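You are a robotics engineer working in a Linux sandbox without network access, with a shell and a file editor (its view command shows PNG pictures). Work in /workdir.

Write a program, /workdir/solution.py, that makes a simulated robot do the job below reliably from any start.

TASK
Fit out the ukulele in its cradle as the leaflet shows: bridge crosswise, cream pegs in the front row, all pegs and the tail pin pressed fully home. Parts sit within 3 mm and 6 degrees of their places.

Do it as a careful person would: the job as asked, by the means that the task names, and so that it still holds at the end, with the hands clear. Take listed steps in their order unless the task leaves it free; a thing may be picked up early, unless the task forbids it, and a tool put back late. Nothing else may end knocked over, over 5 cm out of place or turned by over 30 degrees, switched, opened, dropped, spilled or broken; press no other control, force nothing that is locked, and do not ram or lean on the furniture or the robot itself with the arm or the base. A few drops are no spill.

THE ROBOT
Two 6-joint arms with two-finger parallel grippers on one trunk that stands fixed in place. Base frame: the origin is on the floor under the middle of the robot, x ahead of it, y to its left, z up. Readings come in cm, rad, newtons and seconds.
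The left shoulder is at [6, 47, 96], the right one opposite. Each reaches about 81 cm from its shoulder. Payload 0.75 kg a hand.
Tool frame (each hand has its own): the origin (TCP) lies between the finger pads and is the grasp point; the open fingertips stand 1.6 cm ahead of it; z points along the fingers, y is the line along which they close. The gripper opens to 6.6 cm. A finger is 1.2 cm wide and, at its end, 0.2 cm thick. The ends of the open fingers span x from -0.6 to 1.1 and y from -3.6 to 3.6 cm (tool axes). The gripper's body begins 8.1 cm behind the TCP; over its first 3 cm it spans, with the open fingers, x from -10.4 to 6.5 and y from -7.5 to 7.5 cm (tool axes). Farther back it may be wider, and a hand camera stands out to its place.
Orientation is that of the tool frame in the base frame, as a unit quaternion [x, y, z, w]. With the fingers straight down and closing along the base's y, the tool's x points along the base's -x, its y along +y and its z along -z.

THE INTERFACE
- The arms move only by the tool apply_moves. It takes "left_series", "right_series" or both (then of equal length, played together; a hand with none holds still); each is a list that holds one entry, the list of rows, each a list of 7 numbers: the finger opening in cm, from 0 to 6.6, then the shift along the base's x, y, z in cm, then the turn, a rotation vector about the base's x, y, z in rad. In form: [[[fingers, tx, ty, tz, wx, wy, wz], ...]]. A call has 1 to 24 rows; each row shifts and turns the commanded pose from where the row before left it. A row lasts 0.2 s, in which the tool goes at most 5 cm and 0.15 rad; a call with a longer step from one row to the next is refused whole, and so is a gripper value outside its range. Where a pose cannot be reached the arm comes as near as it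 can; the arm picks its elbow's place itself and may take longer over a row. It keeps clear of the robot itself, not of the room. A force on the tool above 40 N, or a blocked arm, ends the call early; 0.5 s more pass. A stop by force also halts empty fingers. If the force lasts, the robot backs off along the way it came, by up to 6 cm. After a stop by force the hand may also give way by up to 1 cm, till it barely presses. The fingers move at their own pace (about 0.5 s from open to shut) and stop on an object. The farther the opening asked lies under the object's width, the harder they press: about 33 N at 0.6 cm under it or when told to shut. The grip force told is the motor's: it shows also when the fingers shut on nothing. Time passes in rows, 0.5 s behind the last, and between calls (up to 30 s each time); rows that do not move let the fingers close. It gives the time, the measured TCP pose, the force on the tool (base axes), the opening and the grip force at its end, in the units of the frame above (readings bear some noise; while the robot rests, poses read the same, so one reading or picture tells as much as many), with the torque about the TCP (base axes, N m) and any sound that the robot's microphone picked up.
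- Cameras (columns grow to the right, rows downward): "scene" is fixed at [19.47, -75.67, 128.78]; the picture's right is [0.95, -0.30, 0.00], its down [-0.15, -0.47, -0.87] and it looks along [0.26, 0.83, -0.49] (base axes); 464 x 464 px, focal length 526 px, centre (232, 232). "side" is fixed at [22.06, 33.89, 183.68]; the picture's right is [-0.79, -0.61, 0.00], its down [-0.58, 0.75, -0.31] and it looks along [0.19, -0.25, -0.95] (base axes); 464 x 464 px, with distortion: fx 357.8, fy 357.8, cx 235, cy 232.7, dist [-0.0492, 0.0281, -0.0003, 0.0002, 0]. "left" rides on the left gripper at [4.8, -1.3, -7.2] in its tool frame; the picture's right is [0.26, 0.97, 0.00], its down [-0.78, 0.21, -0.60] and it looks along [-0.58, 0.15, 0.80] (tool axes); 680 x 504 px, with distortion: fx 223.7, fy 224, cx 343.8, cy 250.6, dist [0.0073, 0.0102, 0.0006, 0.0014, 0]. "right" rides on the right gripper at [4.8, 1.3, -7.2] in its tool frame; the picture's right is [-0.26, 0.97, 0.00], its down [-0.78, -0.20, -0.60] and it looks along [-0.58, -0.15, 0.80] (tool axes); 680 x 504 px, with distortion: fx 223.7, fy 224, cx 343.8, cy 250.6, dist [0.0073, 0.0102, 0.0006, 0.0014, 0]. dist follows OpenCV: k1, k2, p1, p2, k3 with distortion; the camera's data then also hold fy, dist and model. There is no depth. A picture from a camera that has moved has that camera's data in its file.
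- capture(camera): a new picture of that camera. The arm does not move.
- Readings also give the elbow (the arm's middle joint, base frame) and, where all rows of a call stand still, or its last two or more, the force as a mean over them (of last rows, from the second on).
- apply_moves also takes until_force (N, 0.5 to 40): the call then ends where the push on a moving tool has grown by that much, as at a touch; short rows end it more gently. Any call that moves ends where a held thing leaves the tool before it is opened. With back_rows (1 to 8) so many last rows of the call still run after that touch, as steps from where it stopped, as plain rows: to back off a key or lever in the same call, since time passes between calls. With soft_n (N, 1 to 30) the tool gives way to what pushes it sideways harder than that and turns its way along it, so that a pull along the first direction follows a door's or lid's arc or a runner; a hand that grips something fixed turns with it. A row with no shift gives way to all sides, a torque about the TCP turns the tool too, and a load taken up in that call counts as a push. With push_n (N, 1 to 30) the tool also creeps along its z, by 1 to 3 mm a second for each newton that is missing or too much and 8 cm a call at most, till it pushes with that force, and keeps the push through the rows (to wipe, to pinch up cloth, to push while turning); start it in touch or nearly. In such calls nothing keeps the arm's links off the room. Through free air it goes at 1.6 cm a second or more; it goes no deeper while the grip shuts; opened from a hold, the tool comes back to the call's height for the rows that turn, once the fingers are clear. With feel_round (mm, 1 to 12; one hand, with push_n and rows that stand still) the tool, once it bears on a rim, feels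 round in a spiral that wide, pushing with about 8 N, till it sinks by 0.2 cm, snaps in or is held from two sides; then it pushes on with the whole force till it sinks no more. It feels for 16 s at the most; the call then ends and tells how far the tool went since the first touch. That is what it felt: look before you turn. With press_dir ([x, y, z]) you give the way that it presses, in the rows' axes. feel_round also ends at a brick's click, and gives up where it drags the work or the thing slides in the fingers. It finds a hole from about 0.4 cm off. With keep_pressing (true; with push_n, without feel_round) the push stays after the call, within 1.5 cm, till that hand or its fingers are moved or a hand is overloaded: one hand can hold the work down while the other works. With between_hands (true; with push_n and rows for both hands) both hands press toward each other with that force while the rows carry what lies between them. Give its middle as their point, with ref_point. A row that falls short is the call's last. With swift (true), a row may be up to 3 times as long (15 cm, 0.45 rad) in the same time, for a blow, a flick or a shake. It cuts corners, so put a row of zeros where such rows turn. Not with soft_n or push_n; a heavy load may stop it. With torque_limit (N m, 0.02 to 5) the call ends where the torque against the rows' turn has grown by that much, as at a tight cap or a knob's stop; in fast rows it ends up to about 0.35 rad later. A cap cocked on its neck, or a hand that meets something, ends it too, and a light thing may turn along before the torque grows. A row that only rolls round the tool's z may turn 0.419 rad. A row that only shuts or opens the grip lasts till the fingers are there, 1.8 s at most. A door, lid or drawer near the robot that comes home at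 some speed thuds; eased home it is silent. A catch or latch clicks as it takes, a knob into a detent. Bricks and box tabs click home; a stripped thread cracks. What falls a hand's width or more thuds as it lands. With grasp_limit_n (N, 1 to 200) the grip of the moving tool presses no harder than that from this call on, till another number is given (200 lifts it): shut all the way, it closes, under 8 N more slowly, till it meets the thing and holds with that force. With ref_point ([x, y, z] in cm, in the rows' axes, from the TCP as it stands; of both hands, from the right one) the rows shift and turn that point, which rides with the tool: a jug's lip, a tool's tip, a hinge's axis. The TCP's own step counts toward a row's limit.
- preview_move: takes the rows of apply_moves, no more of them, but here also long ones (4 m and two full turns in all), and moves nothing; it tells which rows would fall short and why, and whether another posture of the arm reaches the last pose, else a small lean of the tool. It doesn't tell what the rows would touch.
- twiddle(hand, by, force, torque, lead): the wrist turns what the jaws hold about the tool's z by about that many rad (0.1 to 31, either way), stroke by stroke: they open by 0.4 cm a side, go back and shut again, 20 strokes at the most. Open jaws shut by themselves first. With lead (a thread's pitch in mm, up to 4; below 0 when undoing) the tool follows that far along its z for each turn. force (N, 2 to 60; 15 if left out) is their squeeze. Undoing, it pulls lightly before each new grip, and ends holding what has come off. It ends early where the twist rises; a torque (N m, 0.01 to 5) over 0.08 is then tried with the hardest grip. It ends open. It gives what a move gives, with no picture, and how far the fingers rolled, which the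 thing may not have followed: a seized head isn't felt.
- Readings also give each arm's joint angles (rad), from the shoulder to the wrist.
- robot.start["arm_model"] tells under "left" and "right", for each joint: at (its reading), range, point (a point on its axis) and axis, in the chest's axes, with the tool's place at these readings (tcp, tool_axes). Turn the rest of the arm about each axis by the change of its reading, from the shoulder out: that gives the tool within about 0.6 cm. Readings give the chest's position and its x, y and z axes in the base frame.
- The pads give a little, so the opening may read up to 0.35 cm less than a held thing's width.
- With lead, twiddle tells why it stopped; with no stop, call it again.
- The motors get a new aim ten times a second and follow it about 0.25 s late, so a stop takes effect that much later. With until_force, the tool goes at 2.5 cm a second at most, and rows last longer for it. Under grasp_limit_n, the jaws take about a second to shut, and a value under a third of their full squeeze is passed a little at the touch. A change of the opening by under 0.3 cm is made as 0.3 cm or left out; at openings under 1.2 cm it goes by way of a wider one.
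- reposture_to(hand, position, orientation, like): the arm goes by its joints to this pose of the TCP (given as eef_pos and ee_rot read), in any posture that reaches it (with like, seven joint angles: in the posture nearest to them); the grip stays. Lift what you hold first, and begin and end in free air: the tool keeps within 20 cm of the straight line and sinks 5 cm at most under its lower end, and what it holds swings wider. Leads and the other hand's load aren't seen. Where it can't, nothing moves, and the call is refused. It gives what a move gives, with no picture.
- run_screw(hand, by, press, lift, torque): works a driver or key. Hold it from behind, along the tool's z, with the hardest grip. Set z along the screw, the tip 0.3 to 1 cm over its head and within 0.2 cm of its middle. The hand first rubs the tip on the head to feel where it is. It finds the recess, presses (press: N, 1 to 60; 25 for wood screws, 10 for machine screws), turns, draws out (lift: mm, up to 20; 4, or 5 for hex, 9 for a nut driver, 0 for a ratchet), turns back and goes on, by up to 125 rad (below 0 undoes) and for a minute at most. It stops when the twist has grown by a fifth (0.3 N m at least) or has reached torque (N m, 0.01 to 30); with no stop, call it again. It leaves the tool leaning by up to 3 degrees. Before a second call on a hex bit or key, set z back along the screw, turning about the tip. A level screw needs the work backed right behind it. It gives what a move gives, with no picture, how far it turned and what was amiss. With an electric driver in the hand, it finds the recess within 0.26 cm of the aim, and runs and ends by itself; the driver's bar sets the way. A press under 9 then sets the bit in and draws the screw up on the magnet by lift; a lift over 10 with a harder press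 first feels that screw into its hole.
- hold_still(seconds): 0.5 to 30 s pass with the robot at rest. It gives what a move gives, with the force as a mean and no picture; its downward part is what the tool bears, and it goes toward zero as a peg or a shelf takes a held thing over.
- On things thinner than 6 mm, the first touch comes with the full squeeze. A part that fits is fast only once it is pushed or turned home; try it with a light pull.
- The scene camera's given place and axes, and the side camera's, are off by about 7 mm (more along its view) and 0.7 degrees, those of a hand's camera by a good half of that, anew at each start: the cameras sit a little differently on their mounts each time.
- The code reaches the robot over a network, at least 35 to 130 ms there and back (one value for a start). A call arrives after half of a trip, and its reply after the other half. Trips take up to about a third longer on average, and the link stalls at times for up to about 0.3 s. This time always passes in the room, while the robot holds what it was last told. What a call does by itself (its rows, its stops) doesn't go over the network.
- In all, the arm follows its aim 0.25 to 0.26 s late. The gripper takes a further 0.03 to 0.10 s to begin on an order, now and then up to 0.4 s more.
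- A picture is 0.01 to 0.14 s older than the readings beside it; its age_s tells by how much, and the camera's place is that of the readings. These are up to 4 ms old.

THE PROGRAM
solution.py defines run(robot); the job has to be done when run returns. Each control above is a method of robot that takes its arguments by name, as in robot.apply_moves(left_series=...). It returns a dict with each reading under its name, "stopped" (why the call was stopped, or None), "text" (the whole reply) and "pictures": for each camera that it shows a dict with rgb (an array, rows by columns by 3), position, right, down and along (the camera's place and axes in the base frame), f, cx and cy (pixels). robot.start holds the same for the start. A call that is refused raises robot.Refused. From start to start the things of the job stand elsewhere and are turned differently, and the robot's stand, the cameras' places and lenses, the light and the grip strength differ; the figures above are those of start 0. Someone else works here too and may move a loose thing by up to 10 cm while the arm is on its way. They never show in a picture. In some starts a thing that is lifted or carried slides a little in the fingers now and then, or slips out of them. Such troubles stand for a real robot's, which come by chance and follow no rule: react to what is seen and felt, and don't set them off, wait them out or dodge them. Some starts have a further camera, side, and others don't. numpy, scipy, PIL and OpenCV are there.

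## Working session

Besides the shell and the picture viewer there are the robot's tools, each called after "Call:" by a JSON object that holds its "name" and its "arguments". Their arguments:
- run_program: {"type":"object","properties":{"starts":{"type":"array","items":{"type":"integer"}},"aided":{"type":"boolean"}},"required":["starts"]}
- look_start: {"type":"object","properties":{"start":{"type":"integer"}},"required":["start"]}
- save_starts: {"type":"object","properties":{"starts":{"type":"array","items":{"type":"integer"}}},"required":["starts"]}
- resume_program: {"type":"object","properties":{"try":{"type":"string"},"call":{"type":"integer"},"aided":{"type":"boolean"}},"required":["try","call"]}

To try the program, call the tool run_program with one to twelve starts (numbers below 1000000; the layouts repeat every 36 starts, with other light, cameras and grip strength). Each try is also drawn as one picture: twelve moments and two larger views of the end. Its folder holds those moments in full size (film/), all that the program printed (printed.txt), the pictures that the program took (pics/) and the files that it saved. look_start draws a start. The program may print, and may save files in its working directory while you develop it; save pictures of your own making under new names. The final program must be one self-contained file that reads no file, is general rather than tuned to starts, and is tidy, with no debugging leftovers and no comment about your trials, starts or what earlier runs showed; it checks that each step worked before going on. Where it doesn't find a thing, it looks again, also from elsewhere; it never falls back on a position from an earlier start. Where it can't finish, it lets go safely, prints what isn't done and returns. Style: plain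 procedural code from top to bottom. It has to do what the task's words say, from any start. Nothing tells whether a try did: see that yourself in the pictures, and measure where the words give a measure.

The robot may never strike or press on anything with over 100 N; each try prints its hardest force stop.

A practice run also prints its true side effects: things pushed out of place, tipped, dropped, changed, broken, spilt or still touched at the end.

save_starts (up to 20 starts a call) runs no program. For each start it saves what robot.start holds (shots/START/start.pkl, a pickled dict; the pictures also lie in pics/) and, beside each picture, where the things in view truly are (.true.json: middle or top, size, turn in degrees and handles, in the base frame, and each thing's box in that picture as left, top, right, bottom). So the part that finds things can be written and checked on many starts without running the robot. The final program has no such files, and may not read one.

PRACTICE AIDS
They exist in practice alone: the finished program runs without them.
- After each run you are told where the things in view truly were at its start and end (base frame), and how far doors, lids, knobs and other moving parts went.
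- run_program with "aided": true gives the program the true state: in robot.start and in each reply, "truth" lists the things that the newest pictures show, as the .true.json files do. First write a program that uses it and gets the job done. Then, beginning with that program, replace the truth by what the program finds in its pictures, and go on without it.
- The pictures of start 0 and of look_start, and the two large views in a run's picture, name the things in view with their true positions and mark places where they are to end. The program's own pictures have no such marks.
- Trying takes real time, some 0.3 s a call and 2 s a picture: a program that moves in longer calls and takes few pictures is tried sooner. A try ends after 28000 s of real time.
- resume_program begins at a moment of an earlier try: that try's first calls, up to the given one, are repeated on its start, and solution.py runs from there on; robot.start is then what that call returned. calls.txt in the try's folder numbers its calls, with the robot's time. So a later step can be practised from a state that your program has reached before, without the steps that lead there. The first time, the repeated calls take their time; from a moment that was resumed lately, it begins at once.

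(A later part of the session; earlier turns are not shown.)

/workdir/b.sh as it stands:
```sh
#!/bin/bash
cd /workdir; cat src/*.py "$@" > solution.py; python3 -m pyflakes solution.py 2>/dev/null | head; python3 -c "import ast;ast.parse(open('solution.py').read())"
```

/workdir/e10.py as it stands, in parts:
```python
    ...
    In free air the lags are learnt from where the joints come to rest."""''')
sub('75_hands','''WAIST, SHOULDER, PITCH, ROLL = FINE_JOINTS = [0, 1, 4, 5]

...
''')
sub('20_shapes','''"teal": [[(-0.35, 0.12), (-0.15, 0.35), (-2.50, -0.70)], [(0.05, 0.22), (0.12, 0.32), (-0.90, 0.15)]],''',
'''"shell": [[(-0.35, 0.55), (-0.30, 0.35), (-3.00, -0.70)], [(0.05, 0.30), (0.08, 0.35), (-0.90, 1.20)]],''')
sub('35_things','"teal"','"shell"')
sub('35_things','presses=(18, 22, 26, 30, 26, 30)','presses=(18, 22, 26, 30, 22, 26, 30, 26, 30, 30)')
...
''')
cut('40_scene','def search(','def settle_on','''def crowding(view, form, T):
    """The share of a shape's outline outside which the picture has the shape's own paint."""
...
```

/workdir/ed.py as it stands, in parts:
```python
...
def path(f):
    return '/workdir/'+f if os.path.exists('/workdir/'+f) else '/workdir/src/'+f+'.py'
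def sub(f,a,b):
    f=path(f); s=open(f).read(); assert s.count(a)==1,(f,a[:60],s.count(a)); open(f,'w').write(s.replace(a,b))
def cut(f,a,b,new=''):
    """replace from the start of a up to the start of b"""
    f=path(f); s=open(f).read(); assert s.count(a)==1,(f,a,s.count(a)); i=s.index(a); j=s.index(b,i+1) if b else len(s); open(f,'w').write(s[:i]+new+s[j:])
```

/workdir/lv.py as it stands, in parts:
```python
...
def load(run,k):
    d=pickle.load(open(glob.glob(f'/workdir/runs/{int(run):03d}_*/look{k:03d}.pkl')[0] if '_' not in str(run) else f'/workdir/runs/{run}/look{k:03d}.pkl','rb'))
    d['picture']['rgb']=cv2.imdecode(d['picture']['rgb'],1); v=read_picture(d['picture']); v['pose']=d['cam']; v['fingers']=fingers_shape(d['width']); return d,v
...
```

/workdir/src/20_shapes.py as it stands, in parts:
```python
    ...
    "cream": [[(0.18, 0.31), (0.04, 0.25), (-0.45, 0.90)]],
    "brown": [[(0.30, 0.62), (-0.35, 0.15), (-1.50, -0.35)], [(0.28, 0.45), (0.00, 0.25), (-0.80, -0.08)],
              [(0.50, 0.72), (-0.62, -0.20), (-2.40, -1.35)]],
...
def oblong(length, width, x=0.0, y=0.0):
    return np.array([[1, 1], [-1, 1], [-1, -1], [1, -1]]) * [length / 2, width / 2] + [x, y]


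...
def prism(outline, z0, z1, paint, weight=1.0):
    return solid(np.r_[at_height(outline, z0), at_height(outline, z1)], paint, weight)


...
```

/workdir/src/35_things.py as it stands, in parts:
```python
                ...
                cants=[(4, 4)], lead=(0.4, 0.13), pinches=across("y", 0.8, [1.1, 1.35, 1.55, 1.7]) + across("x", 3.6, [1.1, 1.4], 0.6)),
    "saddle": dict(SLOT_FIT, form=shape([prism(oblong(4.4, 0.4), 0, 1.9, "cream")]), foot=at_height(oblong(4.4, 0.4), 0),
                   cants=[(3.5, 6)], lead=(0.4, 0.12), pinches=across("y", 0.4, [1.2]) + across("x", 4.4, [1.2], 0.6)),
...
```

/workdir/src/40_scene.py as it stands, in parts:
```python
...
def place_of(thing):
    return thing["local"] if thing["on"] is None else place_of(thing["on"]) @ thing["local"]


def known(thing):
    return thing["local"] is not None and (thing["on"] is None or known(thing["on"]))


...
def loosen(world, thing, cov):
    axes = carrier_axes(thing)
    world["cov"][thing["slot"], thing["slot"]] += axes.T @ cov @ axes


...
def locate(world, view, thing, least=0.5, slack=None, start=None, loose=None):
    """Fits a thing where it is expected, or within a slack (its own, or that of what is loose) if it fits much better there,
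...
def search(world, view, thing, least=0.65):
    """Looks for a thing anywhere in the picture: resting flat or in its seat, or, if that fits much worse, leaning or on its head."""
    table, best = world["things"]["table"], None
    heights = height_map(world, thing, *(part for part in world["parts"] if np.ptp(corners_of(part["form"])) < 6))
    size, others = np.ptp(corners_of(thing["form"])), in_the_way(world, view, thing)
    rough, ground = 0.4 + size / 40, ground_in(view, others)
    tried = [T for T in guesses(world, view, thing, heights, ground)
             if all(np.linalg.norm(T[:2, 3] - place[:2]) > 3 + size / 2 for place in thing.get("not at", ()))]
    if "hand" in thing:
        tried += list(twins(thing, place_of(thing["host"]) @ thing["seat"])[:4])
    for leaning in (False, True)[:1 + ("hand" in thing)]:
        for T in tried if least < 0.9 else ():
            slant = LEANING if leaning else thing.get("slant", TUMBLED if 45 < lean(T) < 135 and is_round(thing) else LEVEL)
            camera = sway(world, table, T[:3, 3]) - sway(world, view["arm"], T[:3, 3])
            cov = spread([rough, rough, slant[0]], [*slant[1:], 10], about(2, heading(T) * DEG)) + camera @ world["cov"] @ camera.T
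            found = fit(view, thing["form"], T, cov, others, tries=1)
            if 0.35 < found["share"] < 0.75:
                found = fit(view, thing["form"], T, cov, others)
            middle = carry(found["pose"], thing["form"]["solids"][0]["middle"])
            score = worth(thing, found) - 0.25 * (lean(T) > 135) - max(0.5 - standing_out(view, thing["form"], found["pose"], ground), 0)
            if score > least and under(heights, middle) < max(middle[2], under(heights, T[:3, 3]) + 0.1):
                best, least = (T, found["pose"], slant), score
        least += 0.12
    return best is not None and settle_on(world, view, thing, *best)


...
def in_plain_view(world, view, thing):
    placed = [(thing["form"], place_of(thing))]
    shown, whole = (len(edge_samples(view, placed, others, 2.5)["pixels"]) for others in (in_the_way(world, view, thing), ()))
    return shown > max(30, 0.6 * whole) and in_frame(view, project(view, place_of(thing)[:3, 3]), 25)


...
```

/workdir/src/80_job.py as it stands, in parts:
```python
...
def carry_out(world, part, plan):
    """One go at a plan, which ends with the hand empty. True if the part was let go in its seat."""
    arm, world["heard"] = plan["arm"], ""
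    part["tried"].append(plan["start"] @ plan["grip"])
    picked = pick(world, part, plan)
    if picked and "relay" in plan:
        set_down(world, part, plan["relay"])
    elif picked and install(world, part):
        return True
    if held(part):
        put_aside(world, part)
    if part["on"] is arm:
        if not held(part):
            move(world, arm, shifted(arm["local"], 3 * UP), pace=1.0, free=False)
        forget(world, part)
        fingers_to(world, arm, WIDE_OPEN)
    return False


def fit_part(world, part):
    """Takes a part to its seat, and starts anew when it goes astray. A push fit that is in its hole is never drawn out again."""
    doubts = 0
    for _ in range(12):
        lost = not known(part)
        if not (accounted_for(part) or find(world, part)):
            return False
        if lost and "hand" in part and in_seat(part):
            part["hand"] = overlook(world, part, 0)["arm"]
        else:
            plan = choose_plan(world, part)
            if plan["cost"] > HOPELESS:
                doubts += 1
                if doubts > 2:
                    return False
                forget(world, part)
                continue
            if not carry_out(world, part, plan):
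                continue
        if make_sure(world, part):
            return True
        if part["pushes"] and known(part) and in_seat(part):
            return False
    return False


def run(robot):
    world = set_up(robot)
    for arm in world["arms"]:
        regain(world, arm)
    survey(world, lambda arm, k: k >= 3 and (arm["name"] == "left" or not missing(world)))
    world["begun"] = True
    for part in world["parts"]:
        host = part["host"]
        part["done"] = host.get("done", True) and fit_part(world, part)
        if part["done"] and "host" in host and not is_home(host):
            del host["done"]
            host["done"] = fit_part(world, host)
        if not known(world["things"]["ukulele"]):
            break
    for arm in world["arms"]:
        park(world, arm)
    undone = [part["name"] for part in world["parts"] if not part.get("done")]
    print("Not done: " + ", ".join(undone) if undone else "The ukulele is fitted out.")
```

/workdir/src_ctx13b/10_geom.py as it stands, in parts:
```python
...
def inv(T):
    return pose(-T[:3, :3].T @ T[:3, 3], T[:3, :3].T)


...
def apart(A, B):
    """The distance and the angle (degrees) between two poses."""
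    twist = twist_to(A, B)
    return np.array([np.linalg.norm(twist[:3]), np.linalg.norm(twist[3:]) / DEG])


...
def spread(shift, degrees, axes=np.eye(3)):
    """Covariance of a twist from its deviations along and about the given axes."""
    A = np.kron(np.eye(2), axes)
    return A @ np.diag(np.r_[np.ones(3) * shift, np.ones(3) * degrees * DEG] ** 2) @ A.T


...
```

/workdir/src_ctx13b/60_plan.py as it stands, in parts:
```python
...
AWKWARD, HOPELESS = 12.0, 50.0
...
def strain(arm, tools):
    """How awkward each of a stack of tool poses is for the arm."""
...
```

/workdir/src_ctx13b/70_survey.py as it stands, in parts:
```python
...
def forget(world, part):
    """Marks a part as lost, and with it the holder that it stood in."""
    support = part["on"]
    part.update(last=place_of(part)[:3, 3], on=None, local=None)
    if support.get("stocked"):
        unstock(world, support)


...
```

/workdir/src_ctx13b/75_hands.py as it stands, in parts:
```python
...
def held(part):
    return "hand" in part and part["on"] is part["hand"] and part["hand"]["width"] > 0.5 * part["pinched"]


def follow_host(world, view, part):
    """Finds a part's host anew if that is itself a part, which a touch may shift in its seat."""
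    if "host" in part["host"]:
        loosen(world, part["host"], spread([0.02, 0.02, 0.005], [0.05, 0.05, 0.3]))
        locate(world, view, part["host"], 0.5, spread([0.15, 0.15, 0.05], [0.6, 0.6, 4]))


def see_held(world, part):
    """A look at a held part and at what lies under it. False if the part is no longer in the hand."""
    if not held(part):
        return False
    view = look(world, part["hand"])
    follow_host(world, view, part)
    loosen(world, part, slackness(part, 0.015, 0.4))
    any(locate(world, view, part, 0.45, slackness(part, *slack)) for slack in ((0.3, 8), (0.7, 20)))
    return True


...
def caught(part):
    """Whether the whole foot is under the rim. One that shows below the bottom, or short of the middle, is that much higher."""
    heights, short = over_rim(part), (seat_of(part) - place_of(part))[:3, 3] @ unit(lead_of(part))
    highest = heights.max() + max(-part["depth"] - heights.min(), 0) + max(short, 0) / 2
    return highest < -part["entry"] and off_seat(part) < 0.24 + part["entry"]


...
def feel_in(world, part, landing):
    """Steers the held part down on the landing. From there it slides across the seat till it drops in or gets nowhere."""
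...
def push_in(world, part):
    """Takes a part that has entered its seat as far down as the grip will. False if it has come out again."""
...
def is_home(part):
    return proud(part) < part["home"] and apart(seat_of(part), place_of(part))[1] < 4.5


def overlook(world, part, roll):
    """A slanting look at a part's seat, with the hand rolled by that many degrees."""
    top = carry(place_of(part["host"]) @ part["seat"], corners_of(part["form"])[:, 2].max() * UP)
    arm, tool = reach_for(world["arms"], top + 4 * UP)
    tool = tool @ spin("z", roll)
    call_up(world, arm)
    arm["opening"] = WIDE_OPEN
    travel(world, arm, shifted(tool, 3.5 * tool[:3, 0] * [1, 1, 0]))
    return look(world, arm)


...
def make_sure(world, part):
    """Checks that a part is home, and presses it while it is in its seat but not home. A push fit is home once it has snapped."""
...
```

```bash
cd /workdir && cat src/30_vision.py; cat ed.py; cat t79.py
```

```text
# ---------------------------------------------------------------- fitting shapes to pictures

GAMMA = 2.2
BLOOM = 0.3
SHAPE_ERROR = 0.03


def restore_red(rgb, table):
    """Gives burnt-out pixels the red that the warm paints of the job have for their green and blue."""
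    red, green, blue = np.moveaxis((rgb + 1) / table, -1, 0)
    ceiling = max(np.percentile(red[::4, ::4], 99.8), 1.3)
    burnt = np.clip((red / ceiling - 0.91) / 0.04, 0, 1) * (red > 1.07 * green)
    rgb[..., 0] += burnt * np.maximum(green * np.minimum(1.55 * (green / blue) ** 1.5, 1.5) - red, 0) * table[0]


def read_picture(picture):
    """A picture brought to even exposure, with the colour of the table in it and the camera's lens."""
    rgb = picture["rgb"].astype(np.float32)
    few = rgb[::4, ::4].reshape(-1, 3)
    log = np.log(few + 2)
    bright = np.percentile(few[:, 1], 80)
    green = (2 * log[:, 1] - log[:, 0] - log[:, 2] > 0.25) & (log[:, 1] > log[:, 0] + 0.03) & (few[:, 1] > 0.35 * bright)
    table = np.median(few[green], axis=0) if green.mean() > 0.01 else np.array([0.83, 1, 0.76]) * 0.8 * bright
    gain = 120 / max(table[1], 5)
    restore_red(rgb, table + 1)
    return dict(rgb=rgb * np.float32(gain), table=np.log(table * gain + 6).astype(np.float32), maps={},
                dist=np.array(picture.get("dist", np.zeros(5)), float), focal=np.array([picture["f"], picture.get("fy", picture["f"])]),
                centre=np.array([picture["cx"], picture["cy"]]) - 0.5)


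def to_pixels(view, flat):
    """Pixels of points given on the plane one unit ahead of the camera."""
    k1, k2, p1, p2, _ = view["dist"]
    x, y = np.clip(flat[..., 0], -4, 4), np.clip(flat[..., 1], -4, 4)
    r2 = x * x + y * y
    gain = 1 + k1 * r2 + k2 * r2 * r2
    bent = np.stack([x * gain + 2 * p1 * x * y + p2 * (r2 + 2 * x * x), y * gain + p1 * (r2 + 2 * y * y) + 2 * p2 * x * y], -1)
    return bent * view["focal"] + view["centre"]


def flatten(points):
    return points[..., :2] / np.maximum(points[..., 2:], 0.3)


def project(view, points):
    return to_pixels(view, flatten(carry(inv(view["pose"]), points)))


def in_frame(view, pixels, margin=3):
    height, width = view["rgb"].shape[:2]
    return ((pixels >= margin) & (pixels <= [width - 1 - margin, height - 1 - margin])).all(-1)


def lookup(image, pixels, border=cv2.BORDER_REPLICATE):
    return cv2.remap(image, pixels.astype(np.float32), None, cv2.INTER_LINEAR, borderMode=border)


def hues(view, rgb):
    log = np.log(np.maximum(rgb, 0) + 6) - view["table"]
    return np.stack([log[..., 0] - log[..., 1], log[..., 2] - log[..., 1], log[..., 1]], -1)


def likeness(hue, boxes):
    excess = [np.maximum(np.maximum(boxes[..., k, :, 0] - hue, hue - boxes[..., k, :, 1]), 0) / PAINT_SOFT for k in range(3)]
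    return np.exp(-0.5 * np.min([np.einsum("...i,...i", e, e) for e in excess], axis=0))


def paint_map(view, paint, blur=0):
    maps = view["maps"]
    if "hue" not in maps:
        maps["hue"] = hues(view, cv2.GaussianBlur(view["rgb"], (0, 0), 0.7))
    if (paint, blur) not in maps:
        maps[paint, blur] = (cv2.GaussianBlur(paint_map(view, paint), (0, 0), blur) if blur
                             else likeness(maps["hue"], PAINT_BOX[paint]))
    return maps[paint, blur]


def cast(rays, pieces, own=None):
    """Depth and paint of what rays from the camera meet first. Pieces are (solid, its pose in the camera's frame)."""
    depth, paint = np.full(len(rays), np.inf), np.full(len(rays), PAINT["any"])
    directions = unit(rays)
    for k, (piece, T) in enumerate(pieces):
        middle = carry(T, piece["middle"])
        far = np.linalg.norm(middle)
        near = directions @ middle > (np.sqrt(far ** 2 - piece["radius"] ** 2) if far > piece["radius"] else -far)
        if own is not None:
            near &= own != k
        if not near.any():
            continue
        normals = piece["planes"][:, :3] @ T[:3, :3].T
        offsets = piece["planes"][:, 3] - normals @ T[:3, 3]
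        rate = rays[near] @ normals.T
        rate[np.abs(rate) < 1e-9] = 1e-9
        t = -offsets / rate
        front, back = np.where(rate < 0, t, 0).max(1), np.where(rate > 0, t, np.inf).min(1)
        hit = (front < back) & (front < depth[near])
        rows = np.flatnonzero(near)[hit]
        depth[rows], paint[rows] = front[hit], piece["paint"]
    return depth, paint


def pieces_of(view, placed):
    to_camera = inv(view["pose"])
    return [(piece, to_camera @ T) for form, T in placed for piece in form["solids"]]


def edge_samples(view, placed, others=(), step=3.0, margin=2.0):
    """Points along the edges of the placed shapes that the camera sees past each other and the other shapes."""
    rows, count = [np.zeros((0, 10))], 0
    for form, T in placed:
        C = inv(view["pose"]) @ T
        m = form["marks"]
        a, b = carry(C, m[:, :3]), carry(C, m[:, 3:6])
        wall_seen = (np.cross(b - a, C[:3, 2]) * a).sum(1) < 0
        along, inward = (flatten(a + 0.01 * unit(step)) - flatten(a) for step in (b - a, np.cross(C[:3, 2], b - a)))
        breadth = 100 * view["focal"][0] * m[:, 10] * np.abs((unit(along)[:, ::-1] * inward) @ [1, -1])
        facing = np.clip((-unit(a) @ C[:3, 2] - 0.12) / 0.55, 0, 1)
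        keep = (facing > 0.05) & (breadth > 2.4) & ((m[:, 9] == 0) | ((m[:, 9] > 0) == wall_seen))
        rows.append(np.c_[b, a, m[:, 6:8], m[:, 8] * facing ** 2, np.full(len(m), -1)][keep])
        for piece in form["solids"]:
            points = carry(C, piece["points"])
            if piece["weight"] and points[:, 2].min() > 0.5:
                rim = points[cv2.convexHull(flatten(points).astype(np.float32) * 200, returnPoints=False)[:, 0]]
                rest = np.tile([piece["paint"], PAINT["any"], piece["weight"], count], (len(rim), 1))
                rows.append(np.c_[rim, np.roll(rim, -1, 0), rest])
            count += 1
    rows = np.vstack(rows)
    rows = rows[(rows[:, 2] > 0.5) & (rows[:, 5] > 0.5)]
    ends = to_pixels(view, flatten(rows[:, :6].reshape(-1, 2, 3)))
    lengths = np.minimum(np.linalg.norm(ends[:, 1] - ends[:, 0], axis=1), 900)
    total = np.cumsum(lengths)
    places = np.arange(step / 2, total[-1], step) if len(rows) else np.zeros(0)
    k = np.searchsorted(total, places)
    share = 1 - (total[k] - places) / np.maximum(lengths[k], 1e-9)
    rows = rows[k]
    share = share * rows[:, 2] / (share * rows[:, 2] + (1 - share) * rows[:, 5])
    points = rows[:, :3] + share[:, None] * (rows[:, 3:6] - rows[:, :3])
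    flat = flatten(points)
    pixels = to_pixels(view, flat)
    along = unit(to_pixels(view, flatten(points + 1e-3 * unit(rows[:, 3:6] - rows[:, :3]))) - pixels)
    outward = np.c_[along[:, 1], -along[:, 0]]
    keep = in_frame(view, pixels)
    rows, points, flat, pixels, outward = (v[keep] for v in (rows, points, flat, pixels, outward))
    inside, outside, own = rows[:, 6].astype(int), rows[:, 7].astype(int), rows[:, 9].astype(int)
    pieces, strangers = pieces_of(view, placed), pieces_of(view, others)
    keep = np.ones(len(rows), bool)
    for side in (-1, 1):
        rays = np.c_[flat + side * margin * outward / view["focal"], np.ones(len(flat))]
        (depth, paint), (cover, cover_paint) = cast(rays, pieces, own), cast(rays, strangers)
        keep &= (depth > points[:, 2] - np.where(own < 0, 0.25 + 0.035 * points[:, 2], 0.1)) & (cover > points[:, 2] - 0.1)
    keep &= (own < 0) | (np.where(depth < cover, paint, cover_paint) != inside)
    found = dict(points=carry(view["pose"], points), pixels=pixels, outward=outward, inside=inside, outside=outside, weight=rows[:, 8],
                 error=np.clip(SHAPE_ERROR * view["focal"][0] / points[:, 2], 1, 2))
    return {name: values[keep] for name, values in found.items()}


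def pixel_rates(view, points, pivot):
    """How the pixels of points move as their body is twisted about the pivot."""
    base = project(view, points)
    rates = np.stack([(project(view, points + 0.01 * e) - base) / 0.01 for e in np.eye(3)], -1)
    return np.concatenate([rates, -rates @ skew(points - pivot)], -1)


def find_edges(view, samples, reach):
    """For each sample: how far outward its edge lies in the picture, and how well that edge matches its paints."""
    pixels, outward = samples["pixels"], samples["outward"]
    steps = np.arange(-2 * (reach + 2), 2 * (reach + 2) + 1) / 2
    line = pixels[:, None] + steps[:, None] * outward[:, None]
    along = (outward[:, ::-1] * [1, -1])[:, None]
    profile = sum(lookup(view["rgb"], line + s * along) for s in (-0.8, 0, 0.8)) / 3
    hue = hues(view, profile)
    inner, outer = hue[:, :-8], hue[:, 8:]
    box_in, box_out = PAINT_BOX[samples["inside"]][:, None], PAINT_BOX[samples["outside"]][:, None]
    match = np.where((samples["outside"] == PAINT["any"])[:, None], 1 - 0.7 * likeness(outer, box_in), likeness(outer, box_out))
    match = match * likeness(inner, box_in)
    contrast = profile[:, 8:] - profile[:, :-8]
    slope = ((profile[:, 5:-3] - profile[:, 3:-5]) * unit(contrast)).sum(-1)
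    level = profile[:, 4:-4].mean(-1) + 25
    quality = match * np.clip(slope / level / 0.12 - 0.25, 0, 1)
    peak = (slope[:, 1:-1] >= slope[:, :-2]) & (slope[:, 1:-1] > slope[:, 2:])
    offsets = steps[5:-5]
    appeal = peak * quality[:, 1:-1] * np.sqrt(np.maximum(slope[:, 1:-1], 0)) * np.exp(-(offsets / reach) ** 2)
    k, n = appeal.argmax(1), np.arange(len(pixels))
    light = (profile[n[:, None], k[:, None] + np.arange(1, 10)] / 120) ** GAMMA
    rise = np.maximum(((light[:, 2:] - light[:, :-2]) * unit(light[:, -1] - light[:, 0])[:, None]).sum(-1), 1e-6) ** 3
    return offsets[k] + rise @ np.arange(-3, 4) / 2 / rise.sum(1), quality[n, k + 1] * peak[n, k]


def sift(view, form, T, cov, others, blurs, dice):
    """The pose within the covariance at which the shape's paints best lie on those of the picture."""
    start, root = T, np.linalg.cholesky(cov)
    mean, scatter = np.zeros(6), 2 * np.eye(6)
    for blur in blurs:
        T = twisted(start, root @ mean)
        s = edge_samples(view, [(form, T)], others, step=max(2.0, blur), margin=1.0)
        if len(s["pixels"]) < 8:
            return T
        thin = slice(None, None, 1 + len(s["pixels"]) // 260)
        s = {name: values[thin] for name, values in s.items()}
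        rates = pixel_rates(view, s["points"], T[:3, 3]) @ root
        free = s["outside"] == PAINT["any"]
        centre = mean
        for _ in range(3):
            tries = np.r_[[mean], dice.multivariate_normal(mean, scatter, 500)]
            pixels = s["pixels"] + np.einsum("nij,kj->kni", rates, tries - centre)
            score = np.zeros(pixels.shape[:2])
            for paint in np.unique(s["inside"]):
                rows, image = s["inside"] == paint, paint_map(view, paint, blur)
                span = (blur + 0.7) * s["outward"][rows]
                score[:, rows] = lookup(image, pixels[:, rows] - span) - lookup(image, pixels[:, rows] + span)
            for paint in np.unique(s["outside"][~free]):
                rows, image = s["outside"] == paint, paint_map(view, paint, blur)
                span = (blur + 0.7) * s["outward"][rows]
                score[:, rows] = (score[:, rows] + lookup(image, pixels[:, rows] + span) - lookup(image, pixels[:, rows] - span)) / 2
            total = (score * in_frame(view, pixels, 0)).mean(1) - 0.002 * (tries ** 2).sum(1)
            best = tries[np.argsort(-total)[:25]]
            mean, scatter = best[:6].mean(0), 0.85 * np.cov(best.T) + 0.2 * scatter
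    return twisted(start, root @ mean)


def snap(view, form, expected, cov, others, T):
    """Draws the shape's edges from pose T onto those of the picture, where all of them may lie outward by the bloom (pixels)."""
    prior = np.diag(np.full(7, BLOOM ** -2))
    prior[:6, :6] = np.linalg.inv(cov)
    for reach in (5, 3, 2):
        s = edge_samples(view, [(form, T)], others, step=2.5)
        if len(s["pixels"]) < 8:
            return dict(pose=expected, cov=cov, share=0.0, count=0, off=0.0)
        offsets, quality = find_edges(view, s, reach)
        rates = np.c_[np.einsum("ni,nij->nj", s["outward"], pixel_rates(view, s["points"], T[:3, 3])), np.ones(len(offsets))]
        offsets, rates = offsets / s["error"], rates / s["error"][:, None]
        gone, twist = np.r_[twist_to(expected, T), 0], np.zeros(7)
        for scale in np.geomspace(0.6 * reach, 0.22 * reach + 0.1, 6):
            weight = 1.5 * quality * s["weight"] / (1 + ((offsets - rates @ twist) / scale) ** 2) ** 2
            information = prior + (rates.T * weight) @ rates
            twist = np.linalg.solve(information, (rates.T * weight) @ offsets - prior @ gone)
        T = twisted(T, twist[:6])
    good = (quality > 0.25) & (np.abs(offsets - rates @ twist) < 1.0)
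    share = np.average(good, weights=s["weight"]) / form["showing"]
    return dict(pose=T, cov=np.linalg.inv(information)[:6, :6], share=share, count=int(good.sum()), off=np.sqrt(gone @ prior @ gone))


def merit(found):
    return found["share"] * found["count"] ** 0.5


def fit(view, form, T, cov, others=(), start=None, tries=3):
    """Fits a shape that is expected at T, within cov (start: where it is known to show). Gives its pose, that pose's covariance,
    the share of its visible edges that were found, their number, and by how many deviations the pose is off T.
    Tries after the third begin at random poses, since a pattern may fit half well a step aside."""
    best = snap(view, form, T, cov, others, T if start is None else start)
    s = edge_samples(view, [(form, T)], others, step=6)
    if start is not None or len(s["pixels"]) < 4:
        return best
    rates = np.einsum("ni,nij->nj", s["outward"], pixel_rates(view, s["points"], T[:3, 3]))
    doubt = np.sqrt(np.einsum("ni,ij,nj", rates, cov, rates) / len(rates))
    blurs = [blur for blur in (16, 10, 6, 3, 1.5) if blur <= max(1.5, min(doubt, 0.3 * np.ptp(s["pixels"], axis=0).max()))]
    dice, rough = np.random.default_rng(0), T
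    for attempt in range(tries):
        if attempt < 3:
            rough = sift(view, form, rough, cov, others, blurs, dice)
        else:
            rough = sift(view, form, twisted(T, dice.multivariate_normal(np.zeros(6), cov / 2)), cov / 4, others, blurs[-4:], dice)
        found = snap(view, form, T, cov, others, rough)
        if merit(found) > 1.05 * merit(best):
            best = found
        if best["share"] > 0.75 or attempt > 1 and (best["share"] > 0.62 or len(s["pixels"]) < 120):
            break
    return best


import os
def path(f):
    return '/workdir/'+f if os.path.exists('/workdir/'+f) else '/workdir/src/'+f+'.py'
def sub(f,a,b):
    f=path(f); s=open(f).read(); assert s.count(a)==1,(f,a[:60],s.count(a)); open(f,'w').write(s.replace(a,b))
def cut(f,a,b,new=''):
    """replace from the start of a up to the start of b"""
    f=path(f); s=open(f).read(); assert s.count(a)==1,(f,a,s.count(a)); i=s.index(a); j=s.index(b,i+1) if b else len(s); open(f,'w').write(s[:i]+new+s[j:])
from t66 import *
OLD=PAINT_BOX.copy(); c=PAINT['cream']
boxes=[None,[(0.20,0.36),(-0.10,0.14),(-0.9,-0.15)],[(0.20,0.48),(-0.16,0.14),(-1.0,-0.15)]]
for run in sys.argv[1:]:
    for ks in held_looks(run,'saddle')[:1]:
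        for b in boxes:
            PAINT_BOX[:]=OLD
            if b: PAINT_BOX[c,1]=b
            print(run[9:],tell(replay(run,'saddle',ks[:7])),flush=True)
```

```bash
cd /workdir && cp -r src src_ctx15a && cat > /tmp/e1.py <<'EOF'
import sys; sys.path.insert(0,'/workdir')
from ed import *
sub('20_shapes','''    "brown": [[''','''    "bone": [[(0.18, 0.31), (0.04, 0.25), (-0.45, 0.90)], [(0.20, 0.36), (-0.10, 0.14), (-0.90, -0.15)]],
    "brown": [[''')
sub('35_things','''prism(oblong(4.4, 0.4), 0, 1.9, "cream")''','''prism(oblong(4.4, 0.4), 0, 1.9, "bone")''')
sub('40_scene','''    if "hand" in thing:
        tried +=''','''    if "hand" in thing and known(thing["host"]):
        tried +=''')
cut('75_hands','def follow_host','def see_held','''def follow_host(world, view, part):
    """Finds a part's host anew if that is itself a part, which a touch may shift in its seat or knock out of it."""
    host = part["host"]
    if "host" in host:
        loosen(world, host, spread([0.02, 0.02, 0.005], [0.05, 0.05, 0.3]))
        shown = locate(world, view, host, 0.5, spread([0.15, 0.15, 0.05], [0.6, 0.6, 4]))
        host["doubted"] = not shown and (host.get("doubted") or in_plain_view(world, view, host))


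''')
sub('75_hands','''        if held(part):
            feel_in(world, part, landing)
        if not see_held(world, part):
            return False
        if caught(part) and push_in(world, part):
            return True
        if strain(part["hand"], landing @ inv(part["local"])) > HOPELESS:
''','''        if not held(part) or apart(place_of(part), landing)[0] > 3:
            return False
        feel_in(world, part, landing)
        if not see_held(world, part):
            return False
        if caught(part) and push_in(world, part):
            return True
        if upset(part["host"]) or strain(part["hand"], landing @ inv(part["local"])) > HOPELESS:
''')
sub('75_hands','''def overlook(''','''def upset(host):
    """Whether a part that carries another has left its own seat, or no longer shows there."""
    return "host" in host and (host.get("doubted") or not is_home(host))


def overlook(''')
sub('80_job','''def fit_part(world, part):''','''def mend_host(world, part):
    """Whether what the part goes into is in place. A host that was upset is fitted anew, and the part is then looked for anew."""
    host = part["host"]
    if host.get("done") and upset(host):
        del host["done"]
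        forget(world, host)
        host.update(done=fit_part(world, host), doubted=False)
        if known(part):
            forget(world, part)
    return host.get("done", True)


def fit_part(world, part):''')
sub('80_job','''        lost = not known(part)
        if not (acc''','''        if not mend_host(world, part):
            return False
        lost = not known(part)
        if not (acc''')
sub('80_job','''        if make_sure(world, part):
            return True''','''        if make_sure(world, part) and not upset(part["host"]):
            return True''')
sub('80_job','''        host = part["host"]
        part["done"] = host.get("done", True) and fit_part(world, part)
        if part["done"] and "host" in host and not is_home(host):
            del host["done"]
            host["done"] = fit_part(world, host)
''','''        part["done"] = fit_part(world, part)
''')
EOF
python3 /tmp/e1.py && ./b.sh && python3 lint.py; ls; ls tries* 2>/dev/null | tail -15; cat t74.py
```

```text
unused [] twice []
long [] 1867 lines
b.sh
crops.py
dev
dv.py
e1.py
e10.py
e2.py
e3.py
e4.py
e5.py
e6.py
e7.py
e8.py
e9.py
ed.py
eng.py
eng0.py
explib.py
expo.npy
hu.py
hues.pkl
lg.sh
lint.py
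lv.py
m1.py
m10.py
m2.py
m3.py
m4.py
m5.py
m6.py
m7.py
m8.py
m9.py
med.pkl
mkres.py
mont.py
pics
pins.pkl
pk.py
plot.py
runs
shots
sm.py
solution.py
src
src_ctx10
src_ctx11
src_ctx12
src_ctx13a
src_ctx13b
src_ctx15a
src_ctx5
src_ctx6
src_ctx7
src_ctx8
start0
t.py
t1.py
t10.py
t11.py
t12.py
t13.py
t14.py
t15.py
t16.py
t17.py
t18.py
t19.py
t2.py
t20.py
t21.py
t22.py
t23.py
t24.py
t25.py
t26.py
t27.py
t28.py
t29.py
t3.py
t30.py
t31.py
t32.py
t33.py
t34.py
t35.py
t36.py
t37.py
t38.py
t39.py
t4.py
t40.py
t41.py
t42.py
t43.py
t44.py
t45.py
t46.py
t47.py
t48.py
t49.py
t5.py
t50.py
t51.py
t52.py
t53.py
t54.py
t55.py
t56.py
t57.py
t58.py
t59.py
t6.py
t60.py
t61.py
t62.py
t63.py
t64.py
t65.py
t66.py
t67.py
t68.py
t69.py
t6b.py
t7.py
t70.py
t71.py
t72.py
t73.py
t74.py
t75.py
t76.py
t77.py
t78.py
t79.py
t8.py
t9.py
two.sh
uk.pkl
v
ws.py
"""jumps of in-hand poses"""
from lv import *
import re,os
for run in sorted(r for r in os.listdir('runs') if r[:3] in sys.argv[1:]):
    ks=[int(l.split()[0]) for l in open(f'runs/{run}/log.txt') if ' see_held ' in l]
    for k in sorted(set(ks)):
        f=f'runs/{run}/look{k:03d}.pkl'
        if not os.path.exists(f): continue
        D=pickle.load(open(f,'rb')); h=D['hand']
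        if not D['fits']: continue
        kd=D['fits'][-1][0]
        if kd in('ukulele','fingers'): continue
        names=[n for n in D['before'] if kind(n)==kd and n in D['after']]
        if not names: continue
        n=min(names,key=lambda n:np.linalg.norm(D['before'][n][:3,3]-D['before'][h][:3,3]))
        A,B=inv(D['before'][h])@D['before'][n],inv(D['after'][h])@D['after'][n]
        tip=carry(inv(A),FINGERTIP); sh=np.linalg.norm(carry(B,tip)-FINGERTIP); tw=twist_to(A,B)[3:]/DEG
        if kd in('medallion','tail pin','cream peg','black peg'): tw=np.cross(A[:3,2],B[:3,2])/DEG
        if sh>0.45 or np.linalg.norm(tw)>10:
            print(run[:3],run[9:],k,kd[:5],'sh %.2f'%sh,'rot',tw.round(0),' '.join('%.2f/%d'%(x[3]['share'],x[3]['count']) for x in D['fits'] if x[0]==kd),flush=True)
```

```bash
cd /workdir && cat src/50_arm.py
```

```text
# ---------------------------------------------------------------- the arms
# A joint rests short of its aim by its sag and friction. That lag is learnt for either way of moving and added to the aim.

LAGS = np.array([[0, -1.1, -0.5, 0, 0, 0], [0.11, 1.05, 0.45, 0.15, 0.25, 0.14]]).T * DEG
LAG_DOUBT = np.array([[0.1, 0.4, 0.4, 0.15, 0.2, 0.15], [0.05, 0.25, 0.15, 0.08, 0.1, 0.08]]).T * DEG
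LAG_SCATTER = np.array([0.1, 0.16, 0.19, 0.14, 0.18, 0.16]) * DEG
LAG_DRIFT = np.array([0.01, 0.05, 0.06, 0.04, 0.06, 0.05]) * DEG
STIFFNESS = np.array([100, 265, 300, 40, 75, 15]) * 100.0
WIDE_OPEN = 6.6
LEAST_BEND = 0.4
SHOULDER, PITCH = 1, 4
FINE_JOINTS = [0, SHOULDER, PITCH, 5]


def camera_pose(picture):
    u, _, v = np.linalg.svd(np.array([picture["right"], picture["down"], picture["along"]]).T)
    return pose(picture["position"], u @ v)


def add_arm(world, hand):
    start = world["robot"].start
    links, q = links_of(start, hand), np.array(start[hand + "_joint angles"])[TURNING]
    mount = inv(tool_at(links, q)) @ camera_pose(start["pictures"][hand])
    arm = add_thing(world, hand, links=links, q=q, aim=q, lags=LAGS.copy(), lag_cov=LAG_DOUBT[..., None] ** 2 * np.eye(2),
                    opening=WIDE_OPEN, width=start[hand + "_width"], mount=mount, told_mount=mount, looked_from=q, astray=True)
    put(world, arm, tool_at(links, q), spread(0.5, 3))
    return arm


def misreading(arm):
    return twist_to(tool_at(arm["links"], arm["q"]), arm["local"])


def as_read(arm, T):
    """What the arm reads when its tool is truly at T (one pose or a stack)."""
    error, T = misreading(arm), np.array(T)
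    T[..., :3, 3] -= error[:3]
    T[..., :3, :3] = turn(-error[3:]) @ T[..., :3, :3]
    return T


def note_joints(arm, q):
    arm.update(local=twisted(tool_at(arm["links"], q), misreading(arm)), q=q)


def note(world, reply):
    """Takes in a reply. The tool's place is read more finely than the joints, and so refines them."""
    for arm in world["arms"]:
        q = np.array(reply[arm["name"] + "_joint angles"])[TURNING]
        T, points, axes = skeleton(arm["links"], q)
        note_joints(arm, q + np.linalg.pinv(np.cross(axes, T[:3, 3] - points).T, 0.1) @ (reply[arm["name"] + "_eef_pos"] - T[:3, 3]))
        arm["width"] = reply[arm["name"] + "_width"]
    world["heard"] += str(reply.get("heard"))


def lag_terms(arm, q, way):
    """What sag and friction count for in the lags of joints that have moved that way. The shoulder's grow with the reach."""
    reach = np.linalg.norm((tool_at(arm["links"], q)[:3, 3] - arm["links"]["shoulder"])[:2])
    return np.c_[np.ones(6), way] * np.array([1, reach / 50, 1, 1, 1, 1])[:, None]


def learn_lags(arm, way):
    terms = lag_terms(arm, arm["q"], way)
    for j in np.flatnonzero(way):
        cov, miss = arm["lag_cov"][j], arm["aim"][j] - arm["q"][j] - terms[j] @ arm["lags"][j]
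        gain = cov @ terms[j] / max(terms[j] @ cov @ terms[j] + LAG_SCATTER[j] ** 2, abs(miss) * LAG_SCATTER[j] / 2)
        arm["lags"][j] += gain * miss
        cov -= np.outer(gain, terms[j] @ cov)


def send(world, arm, aims, **options):
    """Plays joint aims, a row each. True if they all ran."""
    rows = []
    for aim in aims:
        step = twist_to(tool_at(arm["links"], arm["aim"]), tool_at(arm["links"], aim))
        count = int(max(np.linalg.norm(step[:3]) / 4.8, np.linalg.norm(step[3:]) / 0.14)) + 1
        rows += [[float(arm["opening"]), *(step / count).tolist()]] * count
        arm["aim"] = aim
    for first in range(0, len(rows), 24):
        reply = world["robot"].apply_moves(**{arm["name"] + "_series": [rows[first:first + 24]]}, **options)
        note(world, reply)
        if reply["stopped"] or any("out of reach" in key for key in reply):
            for other in world["arms"]:
                other.update(aim=other["q"] + (lag_terms(other, other["q"], [0, -0.7, -0.7, 0, 0, 0]) * other["lags"]).sum(1), astray=True)
            return False
    return True


def bearing_down(arm, newtons):
    """How far the aim has to lie beyond the joints for the fingertips to press straight down with that force."""
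    T, points, axes = skeleton(arm["links"], arm["q"])
    return np.cross(axes, carry(T, FINGERTIP) - points) @ (-newtons * UP) / STIFFNESS


def follow(world, arm, path, free=True, newtons=0):
    """Takes the joints along a path, ending with that push, for which the shoulder is never aimed upward.
    In free air the lags are learnt from where the joints come to rest."""
    last, stroke, aims = arm["q"], np.zeros(6), []
    for k, q in enumerate(path):
        step = (q - last) * (np.abs(q - last) > 0.05 * DEG)
        last, stroke = last + step, step + stroke * (step * stroke >= 0)
        way = np.sign(stroke)
        if newtons:
            way[SHOULDER] = max(way[SHOULDER], 0)
        lag = (lag_terms(arm, q, way) * arm["lags"]).sum(1)
        aims += [] if aims else [arm["q"] + lag]
        aims.append(q + lag + bearing_down(arm, newtons * (k + 1) / len(path)))
    arm["lag_cov"][:, 0, 0] += LAG_DRIFT ** 2 * np.linalg.norm(np.abs(np.diff([arm["q"], *path], axis=0)).sum(0)) / DEG
    ran = send(world, arm, aims + aims[-1:])
    if ran and free and not arm["astray"]:
        learn_lags(arm, np.sign(stroke) * (np.abs(stroke) > 0.3 * DEG))
    return ran


def relax(world, arm):
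    """Takes the push off whatever the hand bears on."""
    if not arm["astray"]:
        follow(world, arm, [arm["q"]], free=False)


def path_through(arm, goals, pace):
    """Joint angles along straight lines through true poses of the tool, eased at each of them."""
    links, path = arm["links"], [arm["q"]]
    for goal in goals:
        a, b = path[-1], joints_for(links, as_read(arm, goal))
        A, B = tool_at(links, a), tool_at(links, b)
        count = 1 + int(np.ceil(1.5 * max(np.linalg.norm(B[:3, 3] - A[:3, 3]) / pace, np.abs(b - a).max() / 0.12)))
        for share in np.arange(1, count + 1) / count:
            share = share * share * (3 - 2 * share)
            path.append(joints_for(links, pose(A[:3, 3] + share * (B[:3, 3] - A[:3, 3]), tool_at(links, a + share * (b - a))[:3, :3])))
    return [within_reach(links, q, LEAST_BEND) for q in path[1:]]


def move(world, arm, *goals, pace=3.5, free=True, newtons=0):
    return follow(world, arm, path_through(arm, goals, pace), free, newtons)


def steer(world, arm, goal, within, free=True):
    """Moves till the readings have the tool at the goal."""
    for _ in range(4):
        if not move(world, arm, goal, pace=1.0, free=free) or np.linalg.norm(arm["local"][:3, 3] - goal[:3, 3]) < within:
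            break


def regain(world, arm):
    """After a stop the commanded pose is unknown: sets it anew, in free air."""
    for _ in range(3):
        if not arm["astray"]:
            return
        aim = within_reach(arm["links"], joints_for(arm["links"], shifted(tool_at(arm["links"], arm["q"]), 1.5 * UP)), 0.6)
        T = tool_at(arm["links"], aim)
        try:
            note(world, world["robot"].reposture_to(hand=arm["name"], position=T[:3, 3].tolist(), like=np.insert(aim, 2, 0).tolist(),
                                                    orientation=Rotation.from_matrix(T[:3, :3]).as_quat().tolist()))
            arm.update(aim=aim, astray=False)
        except world["robot"].Refused:
            send(world, arm, [aim + [0, -0.15, 0.2, 0, 0, 0]])


def fingers_to(world, arm, opening):
    arm["opening"] = float(np.clip(opening, 0, WIDE_OPEN))
    return send(world, arm, [arm["aim"]] * 3)


def look(world, arm):
    """A picture of the hand's camera, by which the hand is placed against the ukulele if that shows."""
    picture = world["robot"].capture(camera=arm["name"])["pictures"][arm["name"]]
    note_joints(arm, joints_for(arm["links"], camera_pose(picture) @ inv(arm["told_mount"])))
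    gone = twist_to(tool_at(arm["links"], arm["looked_from"]), tool_at(arm["links"], arm["q"]))
    far = np.linalg.norm(gone[:3]) + 8 * np.linalg.norm(gone[3:])
    loosen(world, arm, spread(min(0.05 + 0.025 * far, 0.5), min(0.15 + 0.07 * far, 1.5)))
    arm["looked_from"] = arm["q"]
    view = dict(read_picture(picture), arm=arm, pose=arm["local"] @ arm["mount"], fingers=fingers_shape(arm["width"]))
    if arm["mount"] is arm["told_mount"]:
        find_mount(world, view)
    arm["placed"] = locate(world, view, world["things"]["ukulele"], 0.55, spread(0.7, 2.5), loose=arm)
    return view


def find_mount(world, view):
    """Places the camera on its hand by the fingers in its picture."""
    arm = view["arm"]
    found = fit(dict(view, pose=arm["told_mount"]), view["fingers"], np.eye(4), lever(spread(0.35, 0.4), -arm["told_mount"][:3, 3]))
    if found["share"] > 0.7:
        arm["mount"] = inv(found["pose"]) @ arm["told_mount"]
        view["pose"] = arm["local"] @ arm["mount"]
        loosen(world, arm, spread(0.4, 0.4))


def pointing(arm, x, y, z, tilt, swing=0.5):
    """The tool at a place, leaning by that many degrees: straight ahead (swing 0), or away from its shoulder (swing 1)."""
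    bearing = np.arctan2(*(np.array([x, y]) - arm["links"]["shoulder"][:2])[::-1])
    return pose([x, y, z], about(2, swing * bearing) @ about(1, (180 - tilt) * DEG))
```

```bash
cd /workdir && cat > t80.py <<'EOF'
"""soundboard shares in the saddle's looks"""
import pickle,os,sys
from lv import *
for run in sorted(r for r in os.listdir('runs') if r[:3] in sys.argv[1:]):
    ks=[int(l.split()[0]) for l in open(f'runs/{run}/log.txt') if ' see_held ' in l or 'inspect saddle' in l]
    out=[]
    for k in sorted(set(ks)):
        f=f'runs/{run}/look{k:03d}.pkl'
        if not os.path.exists(f): continue
        D=pickle.load(open(f,'rb'))
        kinds=[x[0] for x in D['fits']]
        if 'saddle' in kinds and 'soundboard' in kinds:
            s=max((x[3]['share'],x[3]['count']) for x in D['fits'] if x[0]=='soundboard')
            out.append('%d'%(100*s[0])+('!%d'%s[1] if s[0]<0.5 else ''))
    print(run[9:],' '.join(out[:24]),flush=True)
EOF
python3 t80.py 038 039
```

```text
219 0!0 89 82 89 88 88 84 84 85 83 59 64 71 82 85 91 94 88 85 95 88 90
220 0!0 83 88 91 84 80 83
221 0!0 87 82 82 75 82 82 80 81 80 95
222 0!0 86 88 92 92 92 94 93 83 85 82 99 96 98 0!0 0!0 0!0 71 75 74 66 70 91 80
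223 0!0 94 89 91 94 84 84
225 0!0 84 88 83 89 88 91 88 90 92 86 86
226 0!0 82 89 91 93 92 82
227 0!0 93 90 93 94 91 80
228 0!0 84 81 80 80 83 95
230 0!0 87 90 92 93 92 80
231 0!0 98 86 89 90 88 90 88 90 89 84 100 91 82 91 90 92 90 94
233 0!0 85 80 83 90 90 93 85 86 86 85 84 89 90 87 93 80 93
256 0!0 91 90 90 92 88 87
257 0!0 86 89 88 87 86 89 85 89 91 90 92 89 94
258 0!0 89 73 63 68 69 72 69 71 71 66 66 0!0 0!0 0!0 0!0 0!0 0!0 0!0 0!0 68 63 66 100
259 0!0 90 86 84 91 89 90 89 82
261 0!0 89 89 85 92 90 92 86 88 90 94 92 94
262 0!0 84 90 93 90 93 84
263 0!0 81 90 91 91 94 94 83 93 82 95 81 90 84 86 82 85 92
264 0!0 81 84 82 80 82 84
266 0!0 90 89 94 95 85 81
269 0!0 90 87 91 87 92 93 91 88
270 0!0 93 93 93 96 88 94
271 0!0 82 81 82 81 82 85 95
```

```bash
cd /workdir && ./b.sh dev/hooks.py && df -h /workdir | tail -1 && du -sh runs
```

```text
/dev/vda        252G   22G   61G  26% /
19G	runs
```

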